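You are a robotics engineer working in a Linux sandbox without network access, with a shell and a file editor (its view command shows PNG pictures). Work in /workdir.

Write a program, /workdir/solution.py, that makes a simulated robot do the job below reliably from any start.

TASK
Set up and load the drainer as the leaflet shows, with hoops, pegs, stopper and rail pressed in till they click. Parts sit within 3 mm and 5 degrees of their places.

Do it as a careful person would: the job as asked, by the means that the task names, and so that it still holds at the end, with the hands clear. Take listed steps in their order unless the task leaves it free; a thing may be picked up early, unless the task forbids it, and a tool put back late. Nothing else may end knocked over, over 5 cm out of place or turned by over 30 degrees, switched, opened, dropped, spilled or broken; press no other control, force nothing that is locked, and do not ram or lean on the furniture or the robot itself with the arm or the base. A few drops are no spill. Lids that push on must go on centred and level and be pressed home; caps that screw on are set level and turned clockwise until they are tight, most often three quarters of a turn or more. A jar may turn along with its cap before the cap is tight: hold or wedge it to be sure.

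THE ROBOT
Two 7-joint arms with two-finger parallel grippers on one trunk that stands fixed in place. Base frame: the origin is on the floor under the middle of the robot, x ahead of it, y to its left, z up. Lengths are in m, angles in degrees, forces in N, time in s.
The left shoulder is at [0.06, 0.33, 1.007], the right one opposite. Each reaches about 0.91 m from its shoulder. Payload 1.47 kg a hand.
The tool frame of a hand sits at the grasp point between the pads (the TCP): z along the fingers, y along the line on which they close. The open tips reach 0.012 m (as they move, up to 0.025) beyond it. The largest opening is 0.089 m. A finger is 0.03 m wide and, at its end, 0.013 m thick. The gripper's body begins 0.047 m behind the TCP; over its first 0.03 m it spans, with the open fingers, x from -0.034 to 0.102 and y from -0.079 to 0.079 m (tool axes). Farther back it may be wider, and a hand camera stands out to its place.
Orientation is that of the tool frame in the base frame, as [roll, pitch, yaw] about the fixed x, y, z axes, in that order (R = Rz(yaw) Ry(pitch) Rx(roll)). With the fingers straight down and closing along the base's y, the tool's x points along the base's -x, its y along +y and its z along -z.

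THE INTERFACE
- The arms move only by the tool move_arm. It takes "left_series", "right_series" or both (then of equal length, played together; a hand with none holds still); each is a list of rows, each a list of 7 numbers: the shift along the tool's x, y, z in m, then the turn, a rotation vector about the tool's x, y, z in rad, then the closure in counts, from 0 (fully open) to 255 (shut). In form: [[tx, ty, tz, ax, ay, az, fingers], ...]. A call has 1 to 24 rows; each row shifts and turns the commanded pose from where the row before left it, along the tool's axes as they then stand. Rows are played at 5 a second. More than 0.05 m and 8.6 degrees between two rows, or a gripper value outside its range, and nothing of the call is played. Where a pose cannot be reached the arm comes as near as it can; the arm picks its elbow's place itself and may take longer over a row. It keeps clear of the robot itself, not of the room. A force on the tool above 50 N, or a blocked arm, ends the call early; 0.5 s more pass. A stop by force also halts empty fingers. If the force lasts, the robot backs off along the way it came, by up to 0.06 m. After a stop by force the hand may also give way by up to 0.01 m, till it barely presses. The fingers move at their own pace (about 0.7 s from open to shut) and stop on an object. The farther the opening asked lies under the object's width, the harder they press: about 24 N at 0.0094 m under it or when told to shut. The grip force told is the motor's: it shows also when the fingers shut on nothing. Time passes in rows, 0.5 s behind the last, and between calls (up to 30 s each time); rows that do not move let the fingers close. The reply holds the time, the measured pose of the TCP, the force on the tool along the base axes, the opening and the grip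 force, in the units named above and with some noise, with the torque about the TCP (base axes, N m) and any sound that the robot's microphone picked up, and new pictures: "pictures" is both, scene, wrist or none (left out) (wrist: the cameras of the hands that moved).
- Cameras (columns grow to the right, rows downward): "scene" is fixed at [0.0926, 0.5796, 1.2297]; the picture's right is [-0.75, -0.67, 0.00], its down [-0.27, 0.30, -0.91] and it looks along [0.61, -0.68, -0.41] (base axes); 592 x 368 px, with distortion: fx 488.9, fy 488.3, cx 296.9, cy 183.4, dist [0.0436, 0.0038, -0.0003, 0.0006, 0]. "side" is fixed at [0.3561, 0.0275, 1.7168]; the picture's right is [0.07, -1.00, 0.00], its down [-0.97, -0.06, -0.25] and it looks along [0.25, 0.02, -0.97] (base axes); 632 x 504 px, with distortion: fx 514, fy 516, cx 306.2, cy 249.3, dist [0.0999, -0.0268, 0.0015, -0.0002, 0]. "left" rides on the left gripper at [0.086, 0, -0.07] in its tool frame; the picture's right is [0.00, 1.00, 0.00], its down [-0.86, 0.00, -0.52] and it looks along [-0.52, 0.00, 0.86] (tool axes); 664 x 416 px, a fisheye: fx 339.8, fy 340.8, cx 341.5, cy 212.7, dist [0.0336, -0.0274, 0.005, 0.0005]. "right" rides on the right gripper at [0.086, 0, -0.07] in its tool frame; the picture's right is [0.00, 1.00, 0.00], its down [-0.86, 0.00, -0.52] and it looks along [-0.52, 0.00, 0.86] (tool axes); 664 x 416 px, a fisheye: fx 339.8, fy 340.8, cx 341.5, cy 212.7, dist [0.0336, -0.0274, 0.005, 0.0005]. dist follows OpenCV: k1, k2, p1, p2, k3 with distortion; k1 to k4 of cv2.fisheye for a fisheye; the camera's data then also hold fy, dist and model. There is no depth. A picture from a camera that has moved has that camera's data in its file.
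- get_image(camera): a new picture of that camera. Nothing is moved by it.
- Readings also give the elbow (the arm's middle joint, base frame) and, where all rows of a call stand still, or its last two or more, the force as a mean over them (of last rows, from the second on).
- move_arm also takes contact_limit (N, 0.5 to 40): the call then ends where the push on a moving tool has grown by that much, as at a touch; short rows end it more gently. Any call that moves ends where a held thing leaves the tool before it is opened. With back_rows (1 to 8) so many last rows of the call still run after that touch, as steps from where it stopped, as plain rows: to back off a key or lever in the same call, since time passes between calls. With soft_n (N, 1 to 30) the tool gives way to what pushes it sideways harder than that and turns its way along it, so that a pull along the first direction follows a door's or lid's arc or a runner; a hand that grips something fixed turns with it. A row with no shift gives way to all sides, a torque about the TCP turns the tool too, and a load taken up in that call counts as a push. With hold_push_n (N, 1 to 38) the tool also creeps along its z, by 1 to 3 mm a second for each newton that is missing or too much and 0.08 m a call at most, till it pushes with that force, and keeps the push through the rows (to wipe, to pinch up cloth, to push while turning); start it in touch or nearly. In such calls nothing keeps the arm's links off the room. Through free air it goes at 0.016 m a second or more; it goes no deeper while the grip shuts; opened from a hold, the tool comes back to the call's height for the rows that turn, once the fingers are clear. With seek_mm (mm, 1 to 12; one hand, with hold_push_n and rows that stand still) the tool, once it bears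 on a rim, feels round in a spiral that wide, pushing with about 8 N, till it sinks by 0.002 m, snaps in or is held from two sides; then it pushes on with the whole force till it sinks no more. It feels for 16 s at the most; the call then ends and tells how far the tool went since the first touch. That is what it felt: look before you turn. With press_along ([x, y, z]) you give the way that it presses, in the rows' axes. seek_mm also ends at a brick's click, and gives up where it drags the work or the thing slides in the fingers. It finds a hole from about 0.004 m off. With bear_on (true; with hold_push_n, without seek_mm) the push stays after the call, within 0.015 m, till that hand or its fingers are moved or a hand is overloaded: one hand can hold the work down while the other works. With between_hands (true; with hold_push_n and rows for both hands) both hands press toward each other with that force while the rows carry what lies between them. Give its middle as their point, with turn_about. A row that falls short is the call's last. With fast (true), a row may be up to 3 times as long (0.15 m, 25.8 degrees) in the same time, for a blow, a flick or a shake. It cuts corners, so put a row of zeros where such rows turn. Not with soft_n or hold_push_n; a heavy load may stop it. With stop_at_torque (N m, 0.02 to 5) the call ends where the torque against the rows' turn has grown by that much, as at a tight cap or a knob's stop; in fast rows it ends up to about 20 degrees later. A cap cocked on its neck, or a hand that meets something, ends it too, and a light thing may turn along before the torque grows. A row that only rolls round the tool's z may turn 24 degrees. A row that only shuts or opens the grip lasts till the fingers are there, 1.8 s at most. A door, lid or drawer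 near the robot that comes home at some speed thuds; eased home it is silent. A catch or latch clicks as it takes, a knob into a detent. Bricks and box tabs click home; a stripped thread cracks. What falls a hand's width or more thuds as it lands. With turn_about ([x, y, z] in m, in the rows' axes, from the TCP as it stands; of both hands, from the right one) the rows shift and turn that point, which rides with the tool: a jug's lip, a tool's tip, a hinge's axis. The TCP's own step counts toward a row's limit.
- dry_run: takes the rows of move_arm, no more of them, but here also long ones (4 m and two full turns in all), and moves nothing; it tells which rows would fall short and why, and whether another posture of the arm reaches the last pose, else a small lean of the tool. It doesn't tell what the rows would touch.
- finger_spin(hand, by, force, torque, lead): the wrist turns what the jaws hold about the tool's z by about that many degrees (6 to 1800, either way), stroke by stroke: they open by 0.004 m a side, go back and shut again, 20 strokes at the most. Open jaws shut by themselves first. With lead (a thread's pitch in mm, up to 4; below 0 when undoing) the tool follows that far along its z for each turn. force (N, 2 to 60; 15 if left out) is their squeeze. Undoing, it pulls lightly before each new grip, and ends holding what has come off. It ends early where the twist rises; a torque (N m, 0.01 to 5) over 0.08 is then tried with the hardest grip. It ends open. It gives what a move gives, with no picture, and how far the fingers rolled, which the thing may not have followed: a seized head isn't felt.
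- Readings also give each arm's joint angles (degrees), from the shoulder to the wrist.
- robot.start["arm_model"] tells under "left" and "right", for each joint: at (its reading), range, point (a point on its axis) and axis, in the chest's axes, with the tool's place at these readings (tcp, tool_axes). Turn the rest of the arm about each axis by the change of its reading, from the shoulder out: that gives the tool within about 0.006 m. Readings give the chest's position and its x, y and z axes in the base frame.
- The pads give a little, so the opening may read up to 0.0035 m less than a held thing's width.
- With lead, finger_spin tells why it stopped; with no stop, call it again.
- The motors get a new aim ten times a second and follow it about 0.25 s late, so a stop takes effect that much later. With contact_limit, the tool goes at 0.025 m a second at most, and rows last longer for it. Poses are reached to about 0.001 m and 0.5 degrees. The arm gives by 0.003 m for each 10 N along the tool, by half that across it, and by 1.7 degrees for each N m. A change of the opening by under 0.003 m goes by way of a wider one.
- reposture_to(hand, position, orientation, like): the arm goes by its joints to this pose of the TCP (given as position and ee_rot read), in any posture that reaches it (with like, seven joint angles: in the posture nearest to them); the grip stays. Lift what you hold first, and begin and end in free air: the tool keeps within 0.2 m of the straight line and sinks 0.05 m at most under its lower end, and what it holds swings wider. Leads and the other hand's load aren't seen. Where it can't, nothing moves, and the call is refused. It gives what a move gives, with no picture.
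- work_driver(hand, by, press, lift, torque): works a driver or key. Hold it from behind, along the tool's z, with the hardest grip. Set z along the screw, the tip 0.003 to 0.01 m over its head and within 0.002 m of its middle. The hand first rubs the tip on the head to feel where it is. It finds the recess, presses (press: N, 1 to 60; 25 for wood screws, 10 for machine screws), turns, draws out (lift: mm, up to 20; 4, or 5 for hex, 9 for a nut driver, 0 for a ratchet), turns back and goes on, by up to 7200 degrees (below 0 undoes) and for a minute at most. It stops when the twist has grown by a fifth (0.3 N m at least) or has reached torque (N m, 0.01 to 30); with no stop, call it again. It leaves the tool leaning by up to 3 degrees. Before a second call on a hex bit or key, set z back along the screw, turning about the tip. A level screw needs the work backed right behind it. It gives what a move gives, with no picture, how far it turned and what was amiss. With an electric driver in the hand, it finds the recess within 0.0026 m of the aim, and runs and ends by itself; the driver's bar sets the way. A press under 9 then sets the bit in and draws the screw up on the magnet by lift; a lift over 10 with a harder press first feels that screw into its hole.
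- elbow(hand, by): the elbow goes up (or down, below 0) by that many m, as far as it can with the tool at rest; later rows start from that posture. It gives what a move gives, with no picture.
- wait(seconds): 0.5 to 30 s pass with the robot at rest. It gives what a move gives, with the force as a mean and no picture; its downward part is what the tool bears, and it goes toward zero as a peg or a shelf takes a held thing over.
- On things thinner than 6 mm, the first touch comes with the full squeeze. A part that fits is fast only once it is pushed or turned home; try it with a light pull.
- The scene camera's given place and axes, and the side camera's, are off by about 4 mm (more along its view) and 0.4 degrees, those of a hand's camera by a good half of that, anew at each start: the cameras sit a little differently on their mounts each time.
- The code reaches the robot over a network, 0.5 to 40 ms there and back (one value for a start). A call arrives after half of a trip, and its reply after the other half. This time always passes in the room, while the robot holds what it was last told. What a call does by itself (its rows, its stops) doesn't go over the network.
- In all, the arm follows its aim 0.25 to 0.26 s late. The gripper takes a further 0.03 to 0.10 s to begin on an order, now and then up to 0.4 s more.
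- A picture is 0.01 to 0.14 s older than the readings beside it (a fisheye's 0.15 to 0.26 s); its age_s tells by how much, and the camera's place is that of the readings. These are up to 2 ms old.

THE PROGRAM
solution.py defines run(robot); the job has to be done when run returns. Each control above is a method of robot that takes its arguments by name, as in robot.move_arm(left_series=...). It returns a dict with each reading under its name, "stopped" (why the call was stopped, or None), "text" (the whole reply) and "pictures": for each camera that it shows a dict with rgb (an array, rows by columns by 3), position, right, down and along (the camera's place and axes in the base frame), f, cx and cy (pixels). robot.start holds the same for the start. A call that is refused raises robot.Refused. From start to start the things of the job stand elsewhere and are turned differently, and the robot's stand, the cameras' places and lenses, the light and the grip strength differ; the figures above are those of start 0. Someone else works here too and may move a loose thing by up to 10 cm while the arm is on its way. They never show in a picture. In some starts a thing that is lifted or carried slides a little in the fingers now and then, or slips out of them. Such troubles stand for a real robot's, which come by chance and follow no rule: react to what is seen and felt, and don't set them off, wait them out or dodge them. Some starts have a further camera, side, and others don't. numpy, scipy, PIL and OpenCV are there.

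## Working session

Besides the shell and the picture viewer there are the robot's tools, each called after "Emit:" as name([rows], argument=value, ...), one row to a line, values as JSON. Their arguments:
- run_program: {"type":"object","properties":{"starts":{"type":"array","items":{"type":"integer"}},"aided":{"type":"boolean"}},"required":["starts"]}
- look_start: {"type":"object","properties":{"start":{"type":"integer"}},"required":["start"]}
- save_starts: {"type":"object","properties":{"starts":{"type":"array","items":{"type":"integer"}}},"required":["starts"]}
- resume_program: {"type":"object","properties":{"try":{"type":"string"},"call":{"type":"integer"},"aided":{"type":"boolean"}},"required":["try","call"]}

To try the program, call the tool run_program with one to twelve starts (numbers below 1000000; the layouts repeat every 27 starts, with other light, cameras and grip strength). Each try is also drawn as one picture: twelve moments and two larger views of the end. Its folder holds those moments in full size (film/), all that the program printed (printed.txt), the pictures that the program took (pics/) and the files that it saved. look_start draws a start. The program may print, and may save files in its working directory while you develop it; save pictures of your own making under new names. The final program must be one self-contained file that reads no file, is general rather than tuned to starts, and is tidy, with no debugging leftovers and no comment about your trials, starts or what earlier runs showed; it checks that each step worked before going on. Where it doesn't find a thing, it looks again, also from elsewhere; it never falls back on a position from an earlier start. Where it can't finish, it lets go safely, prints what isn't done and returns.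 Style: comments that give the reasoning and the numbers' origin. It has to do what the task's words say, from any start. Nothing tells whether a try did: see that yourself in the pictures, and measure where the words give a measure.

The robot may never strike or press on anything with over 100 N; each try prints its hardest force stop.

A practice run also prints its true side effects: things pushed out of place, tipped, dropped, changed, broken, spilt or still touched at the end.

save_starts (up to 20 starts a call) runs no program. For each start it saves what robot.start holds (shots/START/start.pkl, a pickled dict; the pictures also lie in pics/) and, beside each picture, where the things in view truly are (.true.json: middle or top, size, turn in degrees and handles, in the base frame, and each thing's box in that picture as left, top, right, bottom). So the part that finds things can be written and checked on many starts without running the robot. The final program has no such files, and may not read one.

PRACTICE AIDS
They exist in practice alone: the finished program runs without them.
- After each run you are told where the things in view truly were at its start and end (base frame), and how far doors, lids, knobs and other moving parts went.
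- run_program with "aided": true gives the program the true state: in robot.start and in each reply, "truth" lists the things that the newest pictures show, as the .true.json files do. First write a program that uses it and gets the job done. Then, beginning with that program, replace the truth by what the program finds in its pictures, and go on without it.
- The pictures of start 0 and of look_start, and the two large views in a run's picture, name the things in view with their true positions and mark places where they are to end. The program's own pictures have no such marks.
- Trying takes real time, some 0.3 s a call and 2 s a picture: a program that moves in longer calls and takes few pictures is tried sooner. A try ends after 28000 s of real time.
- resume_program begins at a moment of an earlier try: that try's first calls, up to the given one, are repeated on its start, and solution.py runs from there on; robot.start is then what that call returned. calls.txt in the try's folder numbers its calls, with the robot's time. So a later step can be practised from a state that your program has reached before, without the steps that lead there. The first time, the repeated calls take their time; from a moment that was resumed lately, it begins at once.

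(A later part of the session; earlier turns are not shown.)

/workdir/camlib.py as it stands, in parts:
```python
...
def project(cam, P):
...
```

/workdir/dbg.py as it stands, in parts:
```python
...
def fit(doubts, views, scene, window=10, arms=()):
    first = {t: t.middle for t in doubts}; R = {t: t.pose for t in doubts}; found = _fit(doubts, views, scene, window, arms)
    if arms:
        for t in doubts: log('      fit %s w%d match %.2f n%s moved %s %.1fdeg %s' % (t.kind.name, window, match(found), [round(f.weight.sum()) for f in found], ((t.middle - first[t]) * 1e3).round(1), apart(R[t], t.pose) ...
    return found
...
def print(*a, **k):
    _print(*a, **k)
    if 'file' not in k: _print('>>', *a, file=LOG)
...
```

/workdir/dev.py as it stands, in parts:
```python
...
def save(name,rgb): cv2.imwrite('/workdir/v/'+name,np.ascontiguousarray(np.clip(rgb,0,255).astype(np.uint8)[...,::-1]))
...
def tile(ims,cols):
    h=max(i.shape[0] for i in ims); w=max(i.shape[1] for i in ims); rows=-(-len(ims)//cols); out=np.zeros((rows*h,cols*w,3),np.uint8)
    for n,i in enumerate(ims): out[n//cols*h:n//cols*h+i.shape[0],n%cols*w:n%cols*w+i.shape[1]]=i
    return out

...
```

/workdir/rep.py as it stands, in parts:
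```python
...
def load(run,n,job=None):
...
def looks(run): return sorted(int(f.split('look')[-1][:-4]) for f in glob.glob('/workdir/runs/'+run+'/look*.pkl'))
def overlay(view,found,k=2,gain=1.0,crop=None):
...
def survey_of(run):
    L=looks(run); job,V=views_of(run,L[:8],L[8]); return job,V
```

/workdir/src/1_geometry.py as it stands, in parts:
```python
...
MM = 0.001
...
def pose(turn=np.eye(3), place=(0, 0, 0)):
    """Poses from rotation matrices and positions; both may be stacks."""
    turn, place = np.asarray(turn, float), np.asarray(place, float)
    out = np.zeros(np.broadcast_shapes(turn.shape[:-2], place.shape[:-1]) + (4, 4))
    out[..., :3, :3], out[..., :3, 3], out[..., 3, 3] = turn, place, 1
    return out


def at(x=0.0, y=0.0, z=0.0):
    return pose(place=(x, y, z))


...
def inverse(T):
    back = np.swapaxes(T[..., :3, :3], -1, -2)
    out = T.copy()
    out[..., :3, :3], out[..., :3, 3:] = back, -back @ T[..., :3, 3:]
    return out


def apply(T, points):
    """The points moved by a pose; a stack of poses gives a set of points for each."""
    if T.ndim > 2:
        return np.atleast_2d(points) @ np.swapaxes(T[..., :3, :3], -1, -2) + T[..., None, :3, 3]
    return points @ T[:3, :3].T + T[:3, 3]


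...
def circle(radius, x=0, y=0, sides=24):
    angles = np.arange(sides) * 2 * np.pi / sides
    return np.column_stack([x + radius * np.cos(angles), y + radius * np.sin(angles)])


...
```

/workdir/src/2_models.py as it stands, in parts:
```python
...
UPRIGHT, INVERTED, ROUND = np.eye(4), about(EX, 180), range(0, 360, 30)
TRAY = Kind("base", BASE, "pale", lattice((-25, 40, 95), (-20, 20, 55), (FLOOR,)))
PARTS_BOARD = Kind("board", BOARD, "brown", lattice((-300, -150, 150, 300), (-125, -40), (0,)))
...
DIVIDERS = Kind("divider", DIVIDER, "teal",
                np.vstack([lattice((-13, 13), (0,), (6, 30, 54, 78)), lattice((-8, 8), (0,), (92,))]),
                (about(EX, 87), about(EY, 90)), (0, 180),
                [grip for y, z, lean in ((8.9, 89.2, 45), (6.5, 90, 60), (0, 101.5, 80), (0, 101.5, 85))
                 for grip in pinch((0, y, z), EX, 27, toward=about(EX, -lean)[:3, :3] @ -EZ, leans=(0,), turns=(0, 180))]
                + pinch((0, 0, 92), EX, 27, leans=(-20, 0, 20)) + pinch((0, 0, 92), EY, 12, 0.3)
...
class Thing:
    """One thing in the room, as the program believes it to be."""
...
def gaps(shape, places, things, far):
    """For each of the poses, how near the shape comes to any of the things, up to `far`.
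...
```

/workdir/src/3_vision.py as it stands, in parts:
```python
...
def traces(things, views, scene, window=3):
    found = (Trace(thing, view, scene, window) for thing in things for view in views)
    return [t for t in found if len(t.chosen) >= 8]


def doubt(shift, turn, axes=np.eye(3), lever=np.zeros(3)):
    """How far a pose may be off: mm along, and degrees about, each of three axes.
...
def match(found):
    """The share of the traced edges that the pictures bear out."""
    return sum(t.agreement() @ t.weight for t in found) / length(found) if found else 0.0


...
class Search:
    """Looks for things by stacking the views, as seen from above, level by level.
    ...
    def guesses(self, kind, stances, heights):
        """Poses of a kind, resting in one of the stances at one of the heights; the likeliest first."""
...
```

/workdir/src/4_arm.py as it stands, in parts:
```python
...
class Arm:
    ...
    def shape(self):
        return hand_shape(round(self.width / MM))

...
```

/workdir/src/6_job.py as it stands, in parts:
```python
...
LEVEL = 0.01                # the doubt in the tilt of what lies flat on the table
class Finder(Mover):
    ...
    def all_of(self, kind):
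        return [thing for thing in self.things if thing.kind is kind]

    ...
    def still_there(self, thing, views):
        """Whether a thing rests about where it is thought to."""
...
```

```bash
cd /workdir; R=runs/036_start22; for a in $(grep -n "hand met" $R/log.txt | cut -d: -f1); do sed -n "$((a-12)),$((a))p" $R/log.txt | cut -c1-170; echo; done; R=runs/036_start12; sed -n 50,66p $R/log.txt | cut -c1-170;  sed -n 226,243p $R/log.txt | cut -c1-170
```

```text
   locate rail True 0.0 mm 0.0 deg
      fit cup match 0.75 tint 0.77 n[51, 45, 51] moved [ 1.2 -1.  -1.2] 1.5deg err[ 1.  -0.9 -0.9] tilt 2.9/2 cpu 0.2
   locate cup True 2.6 mm 3.0 deg
== step 8 divider call 264 t590
   fetch divider left cost 2.3 w27+12 z[ 0.34 -0.58 -0.74] x[ 0.37 -0.64  0.67]
  #265 t597 l n15  p[542.8 -87.  846.3] e[ 0.3 -0.7  0.3] F[0 0 0] w35.0  
  #266 t598 l n2  p[542.8 -87.1 846.5] e[ 0.3 -0.8  0.5] F[0 0 0] w39.1  
  #267 t599 l n1  p[542.8 -87.1 846.5] e[ 0.3 -0.8  0.5] F[0 0 0] w39.1  
      fit divider match 0.85 tint 0.80 n[27] moved [-1.1  1.1 -0.1] 0.4deg err[-0.5  0.4  0.3] tilt 87.0/87 cpu 0.1
  #268 t601 l n9 c3.0 p[541.1 -86.5 801.6] e[-0.2 -1.   0.4] F[0 0 0] w39.1  
  #269 t603 l n5 c3.0 p[547.9 -97.8 786.5]  F[0 0 0] w39.1 TOUCH5 
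  #270 t604 l n5  p[538.8 -82.  849.8] e[-0.6  1.4 -0.2] F[0 0 0] w39.1  
>> divider: the hand met something on its way to the divider

  #290 t673 r n2  p[ 649.8 -234.7  776.9] e[0.1 0.1 0. ] F[ 0  1 -1] w44.0  
  #291 t674 r n5  p[ 648.5 -233.5  845.9] e[-1.3  1.2 -1. ] F[ 0 -1 -1] w44.0  
== step 8 divider call 291 t674
   fetch divider right cost 2.8 w27+12 z[ 0.02 -0.03 -1.  ] x[-0.5   0.87 -0.03]
  #292 t682 l n24  p[ 422.3  420.  1051.2] e[ 2.3 -0.   1.2] F[ 0  1 -1] w39.1  
  #293 t683 r n5  p[ 630.9 -199.   848.8] e[ 1.2  1.  -0.7] F[0 0 1] w44.0  
  #294 t684 r n2  p[ 630.6 -198.8  848.3] e[ 0.9  1.2 -1.2] F[0 0 0] w38.8  
  #295 t685 r n1  p[ 630.6 -198.8  848.4] e[ 0.9  1.2 -1.1] F[0 0 1] w38.8  
      fit divider match 0.78 tint 0.54 n[24] moved [ 0.6  0.5 -0.1] 0.4deg err[0.9 1.1 0. ] tilt 86.9/87 cpu 0.2
  #296 t688 r n10 c3.0 p[ 630.9 -198.6  803.1] e[ 0.3  0.8 -1.4] F[ 0 -1  0] w38.8  
  #297 t689 r n5 c3.0 p[ 630.8 -200.1  784. ]  F[ 0 -1  0] w38.8 TOUCH5 
  #298 t691 r n5  p[ 631.5 -198.4  852.8] e[ 1.2  1.  -1.2] F[ 0 -1 -1] w38.8  
>> divider: the hand met something on its way to the divider

      fit hoop match 0.77 tint 0.65 n[14, 24] moved [-0.6 -0.  -0.6] 0.6deg err[ 0.8 -0.1 -0.5] tilt 0.5/1 cpu 0.7
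      fit base match 0.79 tint 0.84 n[223, 141] moved [ 0.2 -0.2 -0.3] 0.0deg err[ 0.4 -0.3  0.3] tilt 0.0/0 cpu 0.4
  #36 t104 l n3 c3.0 p[699.2 104.9 862.8] e[ 0.5 -0.  -0.6] F[-1  0 -1] w11.9  
  #37 t105 l n1 c3.0 p[699.4 105.  861.6] e[0.7 0.1 0.2] F[0 0 0] w11.9  
  #38 t106 l n1 c3.0 p[698.5 104.6 861.4] e[-0.2 -0.3  0. ] F[0 1 0] w11.9  
   aim hoop True [ 0.2 -0.2 15. ]
  #39 t108 l n19 c2.5 p[697.7 104.9 856.3]  F[1 0 1] w11.9 TOUCH9 
  #40 t127 l n5 h4 s3 p[697.7 104.7 846.6] e[ 0.  -0.2 -9.7] F[ 1 -1  2] w11.9  
  #41 t128 l n12 c13 p[697.6 104.4 845.6]  F[-3 -2  2] w11.9 TOUCH4 heard: snap
   press True
   land hoop True [ 0.8 -1.2 -0.8]
  #42 t130 l n2  p[697.5 104.1 845.2] e[-0.1 -0.3 -0.4] F[0 1 0] w18.7  
  #43 t132 l n5  p[694.3 104.9 914.1] e[ 1.5  0.7 -0.7] F[ 0 -1 -1] w18.7  
  #44 t132 l n1  p[694.  105.  914.9] e[1.2 0.8 0.1] F[ 0 -1 -1] w18.7  
      fit base match 0.81 tint 0.84 n[214, 132] moved [-1.1 -0.4 -0.3] 0.4deg err[0.2 0.5 0.3] tilt 0.0/0 cpu 0.4
      fit hoop match 0.74 tint 0.82 n[13, 23] moved [-1.4 -0.1 -0.7] 0.4deg err[ 0.9  0.9 -0.1] tilt 0.3/0 cpu 0.1
   locate hoop True 0.0 mm 0.0 deg
      fit stopper match 0.53 tint 0.44 n[5, 12] moved [ 0.  -0.   0.1] 1.3deg err[ 0.6 -0.4 -0.1] tilt 1.0/1 cpu 0.7
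      fit base match 0.77 tint 0.87 n[82, 189] moved [-0.7 -0.9 -0. ] 0.3deg err[ 0.5 -0.   0.6] tilt 0.0/0 cpu 0.5
  #152 t346 r n3 c3.0 p[649.6 -81.  810.7] e[-0.3 -0.6 -1.5] F[ 0 -1  0] w17.9  
  #153 t346 r n1 c3.0 p[649.3 -81.3 809.7] e[-0.6 -0.9 -0.5] F[ 0  0 -2] w17.9  
  #154 t347 r n1 c3.0 p[650.6 -79.5 810. ] e[ 0.7  0.9 -0.2] F[ 0 -1  0] w17.9  
  #155 t348 r n1 c3.0 p[649.9 -81.1 809.4] e[ 0.  -0.7 -0.8] F[ 0  0 -1] w17.9  
  #156 t348 r n1 c3.0 p[649.8 -80.2 811.1] e[-0.1  0.2  0.9] F[0 0 0] w17.9  
   aim stopper True [-0.3 -0.1 11.9]
  #157 t351 r n15 c2.5 p[649.9 -81.1 803.4]  F[ 1 -2 -1] w17.9 TOUCH9 
  #158 t368 r n5 h4 s3 p[649.5 -81.9 799.8] e[-0.4 -0.8 -3.6] F[ 4 -5  5] w17.9  
  #159 t370 r n12 c13 p[649.9 -82.4 798.6]  F[1 0 1] w17.9 TOUCH5 heard: snap
   press True
   land stopper True [ 1.9 -0.1 -0.6]
  #160 t371 r n2  p[649.9 -82.4 798.5] e[ 0.   0.  -0.1] F[ 0  0 -1] w24.1  
  #161 t373 r n5  p[650.5 -83.2 869.1] e[ 0.  -0.5  0.6] F[0 0 0] w24.1  
  #162 t374 l n1  p[474.7 -81.5 894. ] e[-0.4  0.2  0.1] F[0 0 0] w20.7  
      fit base match 0.80 tint 0.88 n[86, 183] moved [-1.3 -1.6  0. ] 0.4deg err[-0.  -0.7  0.7] tilt 0.0/0 cpu 0.7
      fit stopper match 0.80 tint 0.61 n[4, 6] moved [ 0.1  0.  -0.6] 0.1deg err[ 0.5  0.1 -0.1] tilt 0.0/0 cpu 0.1
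```

```bash
cd /workdir; export OMP_NUM_THREADS=1 OPENBLAS_NUM_THREADS=1; cat > t42.py <<'E'
from rep import *
ims=[]
for run,n,p in (('036_start22',267,(547.9,-97.8,786.5)),('036_start22',295,(630.8,-200.1,784.))):
    job,V,tr=load(run,n); div=job.all_of(DIVIDERS)[0]; job.still_there(div,V); arm=V[0].arm
    tool=pose(arm.pose[:3,:3],np.array(p)*MM); im=overlay(V[0],[],2,1.2)
    C=apply(tool,arm.shape.corners); C=C[C[:,2]<0.785]
    for q in V[0].project(C): cv2.circle(im,tuple(np.round(q*2).astype(int)),3,(255,0,0),-1)
    for t in job.things: print(t.kind.name,round(gaps(arm.shape,tool[None],[t],0.03)[0]*1e3,1),end='; ')
    print('lowest',C[:,2].min(),job.board.pose[2,3]); print((apply(inverse(div.pose),C[np.argsort(C[:,2])[:8]])*1e3).round(1))
    ims.append(im)
save('a.png',cv2.resize(tile(ims,2),None,fx=0.7,fy=0.7,interpolation=cv2.INTER_AREA))
E
timeout 500 python3 t42.py; grep -n "#269\|#297" runs/036_start22/calls.txt | cut -c1-400; grep -c "c3.0.*TOUCH" runs/03[3-6]*/log.txt
```

```text
base 29.4; board 6.7; saucer 30.0; saucer 30.0; glass 30.0; glass 30.0; rail 30.0; hoop 30.0; hoop 30.0; hoop 30.0; cup 30.0; peg 30.0; peg 30.0; divider 5.4; stopper 30.0; lowest 0.7588025085544106 0.7521327580334527
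[[ 27.   -0.2 100.7]
 [ 20.   -0.2 100.7]
 [-19.   -0.1 100.4]
 [-26.   -0.  100.4]
 [ 33.    8.9 105.7]
 [ 20.    9.  105.7]
 [-19.    9.1 105.4]
 [-32.    9.2 105.3]]
base 26.4; board 6.9; saucer 30.0; saucer 30.0; glass 30.0; glass 30.0; rail 17.0; hoop 30.0; hoop 30.0; hoop 30.0; cup 13.2; peg 30.0; peg 30.0; divider 2.4; stopper 30.0; lowest 0.7597151601970646 0.7521327580334527
[[ 26.7   0.1 116.2]
 [ 19.7   0.1 116.3]
 [-19.3   0.2 116.7]
 [-26.3   0.2 116.8]
 [ 26.4   2.8  86.3]
 [ 19.4   2.8  86.4]
 [-19.6   2.9  86.8]
 [-26.6   2.9  86.9]]
runs/033_start10/log.txt:2
runs/033_start14/log.txt:1
runs/033_start18/log.txt:0
runs/033_start37/log.txt:2
runs/034_start10/log.txt:0
runs/035_start10/log.txt:2
runs/035_start14/log.txt:11
runs/035_start17/log.txt:1
runs/035_start18/log.txt:1
runs/036_start12/log.txt:0
runs/036_start19/log.txt:0
runs/036_start22/log.txt:2
runs/036_start9/log.txt:0
```

View /workdir/v/a.png

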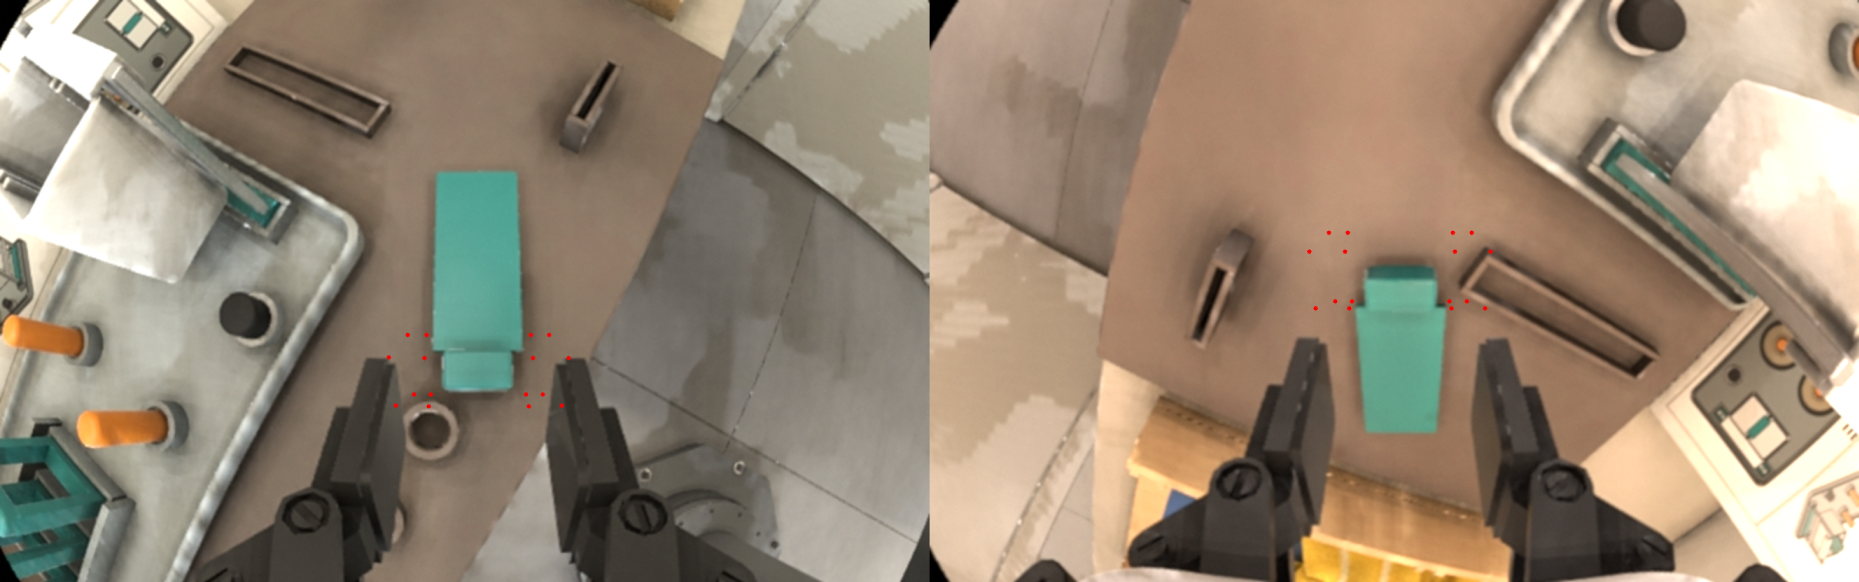

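```bash
cd /workdir; export OMP_NUM_THREADS=1 OPENBLAS_NUM_THREADS=1; cat > t42.py <<'E'
from rep import *
ims=[]
for run,n in (('036_start22',267),('036_start22',295)):
    job,V,tr=load(run,n); F=traces([job.board],V,job.things); ims.append(overlay(V[0],F,2,1.2)); print(job.board.pose.round(3))
save('a.png',cv2.resize(tile(ims,2),None,fx=0.7,fy=0.7,interpolation=cv2.INTER_AREA))
for run in sorted(os.listdir('runs'))[-24:]:
    try:
        job,V,tr=load(run,looks(run)[9]); print(run,job.board.pose[:2,:4].round(3).tolist(),job.all_of(TRAY)[0].pose[:2,0].round(2))
    except Exception as e: pass
E
timeout 500 python3 t42.py
```

```text
[[ 0.    1.   -0.    0.66]
 [-1.    0.   -0.    0.01]
 [-0.    0.    1.    0.75]
 [ 0.    0.    0.    1.  ]]
[[ 0.    1.   -0.    0.66]
 [-1.    0.   -0.    0.01]
 [-0.    0.    1.    0.75]
 [ 0.    0.    0.    1.  ]]
028_start5 [[-0.002, 1.0, -0.0, 0.656], [-1.0, -0.002, -0.0, -0.056]] [-0. -1.]
029_start10 [[-0.002, 1.0, -0.0, 0.656], [-1.0, -0.002, -0.0, 0.094]] [-0. -1.]
029_start14 [[-0.001, 1.0, -0.0, 0.656], [-1.0, -0.001, -0.0, 0.094]] [ 0. -1.]
029_start5 [[-0.002, 1.0, -0.0, 0.656], [-1.0, -0.002, 0.0, -0.056]] [-0. -1.]
029_start7 [[-0.001, 1.0, -0.0, 0.656], [-1.0, -0.001, -0.0, -0.006]] [-0. -1.]
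030_start5 [[-0.002, 1.0, -0.0, 0.656], [-1.0, -0.002, -0.0, -0.056]] [-0. -1.]
031_start10 [[-0.0, 1.0, -0.0, 0.656], [-1.0, -0.0, -0.0, 0.094]] [ 0. -1.]
031_start16 [[0.0, 1.0, -0.0, 0.656], [-1.0, 0.0, -0.0, -0.006]] [ 0. -1.]
031_start2 [[-0.0, 1.0, -0.0, 0.656], [-1.0, -0.0, -0.0, 0.044]] [ 0. -1.]
031_start5 [[-0.002, 1.0, -0.0, 0.656], [-1.0, -0.002, -0.0, -0.056]] [-0. -1.]
032_start5 [[-0.002, 1.0, -0.0, 0.656], [-1.0, -0.002, -0.0, -0.056]] [-0. -1.]
033_start10 [[-0.0, 1.0, -0.0, 0.656], [-1.0, -0.0, -0.0, 0.094]] [ 0. -1.]
033_start14 [[-0.002, 1.0, -0.0, 0.656], [-1.0, -0.002, -0.0, 0.094]] [-0. -1.]
033_start18 [[-0.001, 1.0, -0.0, 0.656], [-1.0, -0.001, -0.0, 0.044]] [-0. -1.]
033_start37 [[-0.001, 1.0, -0.0, 0.656], [-1.0, -0.001, -0.0, 0.094]] [ 0. -1.]
035_start10 [[-0.001, 1.0, -0.0, 0.656], [-1.0, -0.001, -0.0, 0.094]] [ 0. -1.]
035_start14 [[-0.001, 1.0, -0.0, 0.656], [-1.0, -0.001, -0.0, 0.094]] [-0. -1.]
035_start17 [[-0.001, 1.0, -0.0, 0.656], [-1.0, -0.001, -0.0, 0.045]] [-0. -1.]
035_start18 [[0.0, 1.0, -0.0, 0.656], [-1.0, 0.0, -0.0, 0.044]] [ 0. -1.]
036_start12 [[-0.001, 1.0, -0.0, 0.656], [-1.0, -0.001, -0.0, -0.006]] [-0. -1.]
036_start19 [[-0.0, 1.0, -0.0, 0.657], [-1.0, -0.0, 0.0, 0.014]] [-0. -1.]
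036_start22 [[0.001, 1.0, -0.0, 0.657], [-1.0, 0.001, -0.0, 0.014]] [ 0. -1.]
036_start9 [[-0.0, 1.0, -0.0, 0.656], [-1.0, -0.0, -0.0, -0.006]] [-0. -1.]
```

View /workdir/v/a.png

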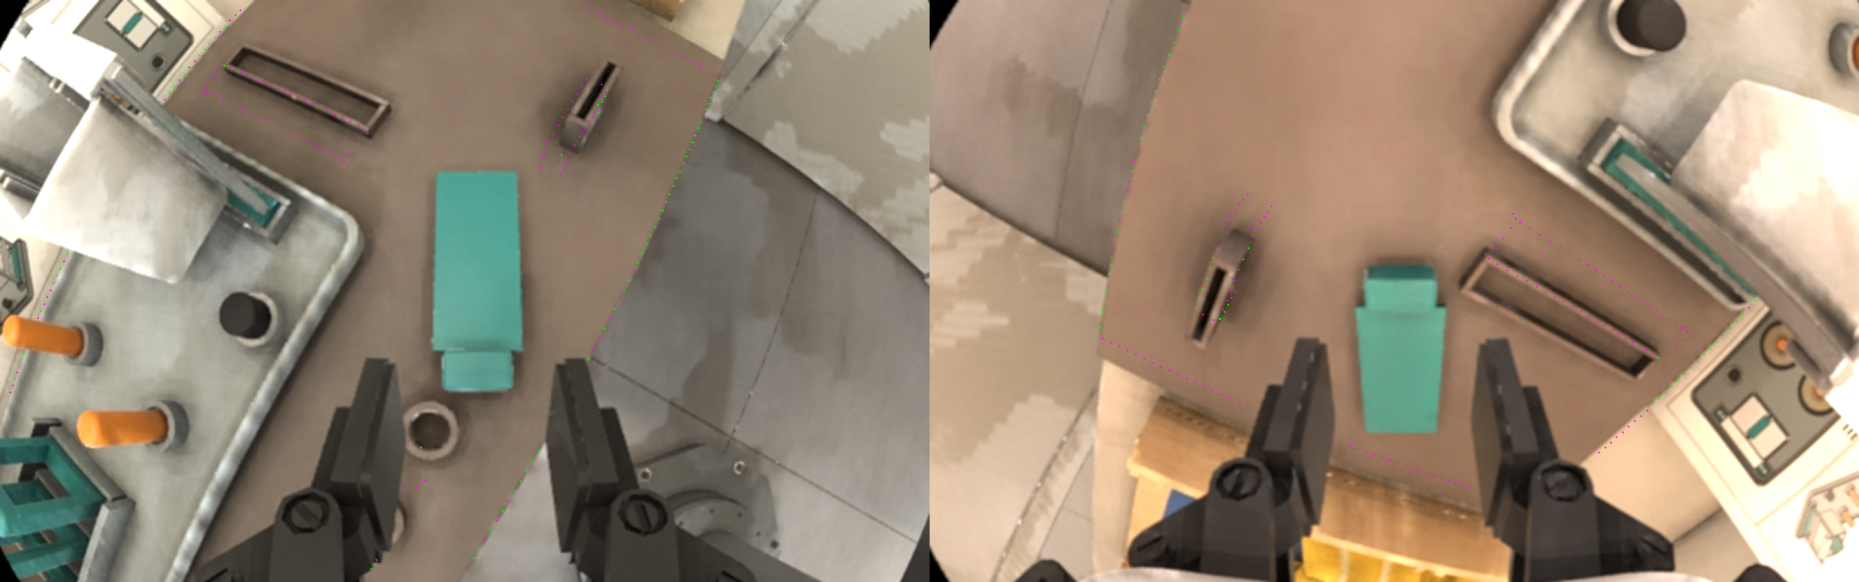

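```bash
cd /workdir; export OMP_NUM_THREADS=1 OPENBLAS_NUM_THREADS=1; cat > t43.py <<'E'
from rep import *
for run in ('036_start22','036_start19','036_start9','035_start17'):
    job,V=survey_of(run); base=job.all_of(TRAY)[0]
    search=Search(V,(0.4,-0.6),(0.95,0.6),5*MM)
    G=search.guesses(PARTS_BOARD,[UPRIGHT],[base.pose[2,3]])
    print(run,[((g[:2,3]*1e3).round().tolist(),round(np.degrees(np.arctan2(g[1,0],g[0,0])),1)) for g in G[:5]])
    b=Thing(PARTS_BOARD,G[0]); t0=time.time(); F=fit({b:doubt((5,5,0.05),(LEVEL,LEVEL,1.5))},V,[base],14); print('  ',b.pose[:2,3]*1e3,match(F),time.time()-t0); p=b.pose
    for s in (-0.03,-0.02,-0.01,0.01,0.02,0.03):
        b.pose=p@at(x=s); F=fit({b:doubt((5,1,0.05),(LEVEL,LEVEL,0.2))},V,[base],14); print('    ',s,b.pose[:2,3]*1e3,'%.3f'%match(F))
E
timeout 500 python3 t43.py
```

```text
036_start22 [([660.0, 10.0], np.float64(-90.0)), ([655.0, -70.0], np.float64(-90.0)), ([655.0, 65.0], np.float64(-90.0)), ([655.0, 165.0], np.float64(-92.0)), ([640.0, -135.0], np.float64(-94.0))]
   [656.55  10.46] 0.4069612462256076 0.4527742862701416
     -0.03 [656.54  41.67] 0.362
     -0.02 [656.51  29.28] 0.344
     -0.01 [656.53  14.03] 0.417
     0.01 [656.49  -5.75] 0.569
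     0.02 [656.49  -5.85] 0.569
     0.03 [656.58 -19.03] 0.379
036_start19 [([655.0, 15.0], np.float64(-90.0)), ([660.0, -50.0], np.float64(-88.0)), ([650.0, 150.0], np.float64(-88.0)), ([755.0, 185.0], np.float64(-80.0)), ([770.0, -10.0], np.float64(-82.0))]
   [656.7   13.74] 0.42420405350806417 0.425304651260376
     -0.03 [656.7   41.52] 0.360
     -0.02 [656.77  35.17] 0.347
     -0.01 [656.69  13.9 ] 0.423
     0.01 [656.63  -2.68] 0.514
     0.02 [656.64  -5.82] 0.555
     0.03 [656.64  -5.97] 0.554
036_start9 [([660.0, 0.0], np.float64(-92.0)), ([655.0, 50.0], np.float64(-90.0)), ([655.0, -70.0], np.float64(-90.0)), ([655.0, -100.0], np.float64(-90.0)), ([655.0, 130.0], np.float64(-90.0))]
   [656.34  -5.79] 0.6110200918841702 0.48805999755859375
     -0.03 [656.36  13.88] 0.458
     -0.02 [656.38  13.73] 0.457
     -0.01 [656.33  -2.78] 0.562
     0.01 [656.33  -5.85] 0.614
     0.02 [656.39 -26.16] 0.418
     0.03 [656.41 -29.61] 0.425
035_start17 [([655.0, 50.0], np.float64(-90.0)), ([660.0, -20.0], np.float64(-88.0)), ([655.0, 185.0], np.float64(-92.0)), ([650.0, 115.0], np.float64(-88.0)), ([655.0, 230.0], np.float64(-92.0))]
   [656.47  44.54] 0.5700389162349866 0.45263075828552246
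     -0.03 [656.6   76.29] 0.343
     -0.02 [656.54  60.78] 0.418
     -0.01 [656.48  44.71] 0.571
     0.01 [656.46  44.42] 0.570
     0.02 [656.53  23.58] 0.395
     0.03 [656.53  20.99] 0.407
```

```bash
cd /workdir && wc -l src/* && cat mk.py && cat ed.py && cat src/1_geometry.py
```

```text
   254 src/1_geometry.py
   228 src/2_models.py
   291 src/3_vision.py
   212 src/4_arm.py
   328 src/5_moves.py
   663 src/6_job.py
  1976 total
import sys,glob,os
src=''.join(open(f).read() for f in sorted(glob.glob('/workdir/src/[0-9]_*.py')))
if len(sys.argv)>1 and sys.argv[1]=='final': pass
else:
    src+=open('/workdir/dbg.py').read()
    src+='\nONLY=[%s]'%os.environ.get('ONLY','')
    import pickle
    per={tuple(pickle.load(open('/workdir/shots/%s/start.pkl'%p.split(':')[0],'rb'))['left_position']):eval('[%s]'%p.split(':')[1]) for p in os.environ.get('PER','').split()}
    src+='\nPER=%r'%per
    src+='\nLIMIT=%s'%os.environ.get('LIMIT','1500')
    src+='\nRESUME=%r\n'%((('/workdir/runs/'+sys.argv[1],int(sys.argv[2])) if len(sys.argv)>2 else None),)
    if os.environ.get('EXP'): src+=open('/workdir/'+os.environ['EXP']).read()
compile(src,'s','exec'); open('/workdir/solution.py','w').write(src)
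def sub(p,old,new):
    p='/workdir/src/'+[f for f in __import__('os').listdir('/workdir/src') if f.startswith(str(p))][0] if isinstance(p,int) else p
    s=open(p).read(); assert s.count(old)==1,(s.count(old),old); open(p,'w').write(s.replace(old,new))
def span(p,start,end,new):
    p='/workdir/src/'+[f for f in __import__('os').listdir('/workdir/src') if f.startswith(str(p))][0] if isinstance(p,int) else p
    s=open(p).read(); assert s.count(start)==1,(s.count(start),start); i=s.index(start); k=s.index(end,i+1) if end else len(s); open(p,'w').write(s[:i]+new+s[k:])
"""Set up and load the dish drainer as its leaflet shows.

The program carries a solid model of every part. The hand cameras find the
parts by matching the models' edges, a planner picks a hand and a grip that
are in reach and free of collisions at both ends of each transfer, and every
part is measured again in the hand, over its place, before it is set down.

Lengths are in metres unless they are written with MM or stand in a model,
and poses are 4 x 4 matrices in the robot's base frame.
"""
import collections
import functools
import itertools
import re

import cv2
import numpy as np
from scipy.spatial.transform import Rotation

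MM = 0.001
EX, EY, EZ = np.eye(3)


# ---------------------------------------------------------------- poses

def unit(v):
    v = np.asarray(v, float)
    return v / np.maximum(np.linalg.norm(v, axis=-1, keepdims=True), 1e-12)


def pose(turn=np.eye(3), place=(0, 0, 0)):
    """Poses from rotation matrices and positions; both may be stacks."""
    turn, place = np.asarray(turn, float), np.asarray(place, float)
    out = np.zeros(np.broadcast_shapes(turn.shape[:-2], place.shape[:-1]) + (4, 4))
    out[..., :3, :3], out[..., :3, 3], out[..., 3, 3] = turn, place, 1
    return out


def at(x=0.0, y=0.0, z=0.0):
    return pose(place=(x, y, z))


def spin(vector):
    """Rotation matrices from rotation vectors."""
    vector = np.asarray(vector, float)
    flat = Rotation.from_rotvec(vector.reshape(-1, 3)).as_matrix()
    return flat.reshape(vector.shape + (3,))


def spin_of(turn):
    """Rotation vectors from rotation matrices or poses."""
    flat = Rotation.from_matrix(turn[..., :3, :3].reshape(-1, 3, 3)).as_rotvec()
    return flat.reshape(turn.shape[:-2] + (3,))


def about(axis, degrees):
    return pose(spin(np.radians(degrees) * np.asarray(axis, float)))


def inverse(T):
    back = np.swapaxes(T[..., :3, :3], -1, -2)
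    out = T.copy()
    out[..., :3, :3], out[..., :3, 3:] = back, -back @ T[..., :3, 3:]
    return out


def apply(T, points):
    """The points moved by a pose; a stack of poses gives a set of points for each."""
    if T.ndim > 2:
        return np.atleast_2d(points) @ np.swapaxes(T[..., :3, :3], -1, -2) + T[..., None, :3, 3]
    return points @ T[:3, :3].T + T[:3, 3]


def shifted(T, by):
    """The pose moved by a vector given in the base frame."""
    return pose(T[..., :3, :3], T[..., :3, 3] + by)


def angle_between(a, b):
    return np.degrees(np.arccos(np.clip(np.sum(unit(a) * unit(b), -1), -1, 1)))


def swing(a, b):
    """The smallest rotation, as a vector, that takes direction a to b."""
    return unit(np.cross(a, b)) * np.radians(angle_between(a, b))[..., None]


def apart(a, b):
    """The distance between two poses, and the angle between them in degrees."""
    return (np.linalg.norm(a[..., :3, 3] - b[..., :3, 3], axis=-1),
            np.degrees(np.linalg.norm(spin_of(inverse(a) @ b), axis=-1)))


def between(start, goal, shares):
    """The poses at the given shares of the straight way from start to goal."""
    shares = np.asarray(shares)[..., None]
    return pose(spin(shares * spin_of(goal @ inverse(start))) @ start[:3, :3],
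                start[:3, 3] + shares * (goal - start)[:3, 3])


def line(start, goal, step=0.04, turn=8.0):
    """Poses on the straight way after start, at most a step and a turn (degrees) apart."""
    distance, angle = apart(start, goal)
    count = int(max(distance / step, angle / turn)) + 1
    return between(start, goal, np.arange(1, count + 1) / count)


# ---------------------------------------------------------------- shapes
# A solid is convex and is given by two rings of corners, in mm, that run
# anticlockwise seen from above: the lower ring and the upper one.

def ring(outline, z):
    return np.column_stack([outline, np.full(len(outline), float(z))])


def rectangle(half_x, half_y, x=0, y=0, corner=0):
    signs = np.array([(1, 1), (-1, 1), (-1, -1), (1, -1)])
    middles = signs * (half_x - corner, half_y - corner) + (x, y)
    if not corner:
        return middles.astype(float)
    angles = np.radians(90 * np.arange(4)[:, None] + (0, 22.5, 45, 67.5, 90))
    arcs = corner * np.stack([np.cos(angles), np.sin(angles)], -1)
    return (middles[:, None] + arcs).reshape(-1, 2)


def circle(radius, x=0, y=0, sides=24):
    angles = np.arange(sides) * 2 * np.pi / sides
    return np.column_stack([x + radius * np.cos(angles), y + radius * np.sin(angles)])


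def prism(outline, z0, z1):
    return ring(outline, z0), ring(outline, z1)


def box(x0, x1, y0, y1, z0, z1):
    return prism(rectangle(abs(x1 - x0) / 2, abs(y1 - y0) / 2,
                           (x0 + x1) / 2, (y0 + y1) / 2), z0, z1)


def cone(r0, r1, z0, z1, sides=24):
    return ring(circle(r0, sides=sides), z0), ring(circle(r1, sides=sides), z1)


def wall(outer, inner, z0, z1):
    """The wall between two outlines, as one solid for each side."""
    return [prism(np.array([outer[i - 1], outer[i], inner[i], inner[i - 1]]), z0, z1)
            for i in range(len(outer))]


def inside(points, low, high):
    within = (points > low) & (points < high)
    return within[..., 0] & within[..., 1] & within[..., 2]


class Shape:
    """A union of convex solids, with sample points along its edges.

    marks are closed lines on faces that look up (the mouth of a socket, a
    painted line): they show as edges but need no solid of their own.
    bevel gives, for a place (x, y, z) on an edge, the radius to which it is rounded.
    """

    def __init__(self, solids, marks=(), spacing=3.0, bevel=lambda x, y, z: 0 * z):
        self.corners = np.vstack([r for solid in solids for r in solid]) * MM
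        self.low, self.high = self.corners.min(0), self.corners.max(0)
        self.middle, self.radius = (self.low + self.high) / 2, np.linalg.norm(self.high - self.low) / 2
        normals, offsets, lines = [], [], []
        for lower, upper in solids:
            sides = unit(np.cross(np.roll(lower, -1, 0) - lower, upper - lower))
            normals.append(np.vstack([sides, -EZ, EZ]))
            offsets.append(np.r_[np.sum(sides * lower, 1), -lower[0, 2], upper[0, 2]] * MM)
            caps = np.tile(EZ, (len(sides), 1))
            lines += [(lower, np.roll(lower, -1, 0), sides, -caps),
                      (upper, np.roll(upper, -1, 0), sides, caps),
                      (lower, upper, np.roll(sides, 1, 0), sides)]
        self.normals, self.offsets = np.vstack(normals), np.concatenate(offsets)
        self.firsts = np.cumsum([0] + [len(n) for n in normals[:-1]])
        self.spacing = spacing * MM
        if spacing:
            self.sample_edges(lines, marks, spacing)
            self.bevels = bevel(*self.points.T / MM) * ~self.smooth * MM

    def sample_edges(self, lines, marks, spacing):
        """Keep, for each sample, its direction and the two faces that meet there."""
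        solid_count = sum(len(line[0]) for line in lines)
        for mark in marks:
            up = np.tile(EZ, (len(mark), 1))
            lines = lines + [(mark, np.roll(mark, -1, 0), up, up)]
        start, end, first, second = (np.vstack(column) for column in zip(*lines))
        length = np.linalg.norm(end - start, axis=1)
        reached = np.cumsum(length)
        stations = np.arange(spacing / 2, reached[-1], spacing)
        i = np.searchsorted(reached, stations)
        along = unit(end - start)[i]
        points = (end[i] - along * (reached[i] - stations)[:, None]) * MM
        first, second, marked = first[i], second[i], i >= solid_count
        smooth = (angle_between(first, second) < 31) & ~marked
        # Probe the three quarters round an edge that its own solid leaves
        # free. With one or all three filled, two solids merely join there.
        filled = sum((self.distance(points + 0.2 * MM * side) < 0).astype(int)
                     for side in (first - second, second - first, first + second))
        buried = self.distance(points + 0.2 * MM * (first + second)) < 0
        keep = np.where(smooth | marked, ~buried, filled == 0)
        self.points, self.along, self.smooth = points[keep], along[keep], smooth[keep]
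        self.first, self.second = first[keep], second[keep]

    def distance(self, points):
        """Signed distance, a little short beyond edges and corners."""
        heights = self.normals @ points.T - self.offsets[:, None]
        return functools.reduce(np.minimum, (faces.max(0) for faces in np.split(heights, self.firsts[1:])))

    def nearest(self, points, far):
        """For each set of points, the least distance from the shape, up to `far`."""
        close = inside(points, self.low - far, self.high + far)
        distances = np.full(close.shape, far)
        if close.any():
            distances[close] = self.distance(points[close])
        return distances.min(-1, initial=far)

    def hides(self, points, eye):
        """Which points the shape hides from the eye (both in its own frame)."""
        rays = eye - points
        share = np.clip(np.sum((self.middle - points) * rays, 1) / np.sum(rays * rays, 1), 0, 1)
        near = np.linalg.norm(points + share[:, None] * rays - self.middle, axis=1) < self.radius
        hidden = np.zeros(len(points), bool)
        if near.any():
            here = points[near] @ self.normals.T - self.offsets
            there = self.normals @ eye - self.offsets
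            with np.errstate(divide="ignore", invalid="ignore"):
                crossing = here / (here - there)
            enters = np.where(here > 0, np.where(there > 0, 2, crossing), 0)
            leaves = np.where(there > 0, crossing, 1)
            crossed = (np.maximum.reduceat(enters, self.firsts, axis=1)
                       < np.minimum.reduceat(leaves, self.firsts, axis=1))
            outside = np.maximum.reduceat(there, self.firsts) > 0   # not the camera's own case
            hidden[near] = crossed[:, outside].any(1)
        return hidden

    def facing(self, eye):
        """Edge samples that face the eye: sharp creases, and the outline of what is round."""
        rays = eye - self.points
        first, second = np.sum(rays * self.first, 1) > 0, np.sum(rays * self.second, 1) > 0
        return np.flatnonzero(np.where(self.smooth | (self.bevels > 0), first != second, first | second))

    def apparent(self, chosen, eye):
        """Where the samples show: a rounded edge does so where the ray grazes it."""
        points, outward = self.points[chosen], self.first[chosen] + self.second[chosen]
        grazed = unit(np.cross(self.along[chosen], eye - points))
        grazed *= np.sign(np.sum(grazed * outward, 1, keepdims=True))
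        return points + self.bevels[chosen, None] * (grazed - outward)

    def skin(self, chosen):
        """The samples lifted just off the surface, so that they do not hide themselves."""
        return self.points[chosen] + 0.3 * MM * (self.first[chosen] + self.second[chosen])
```

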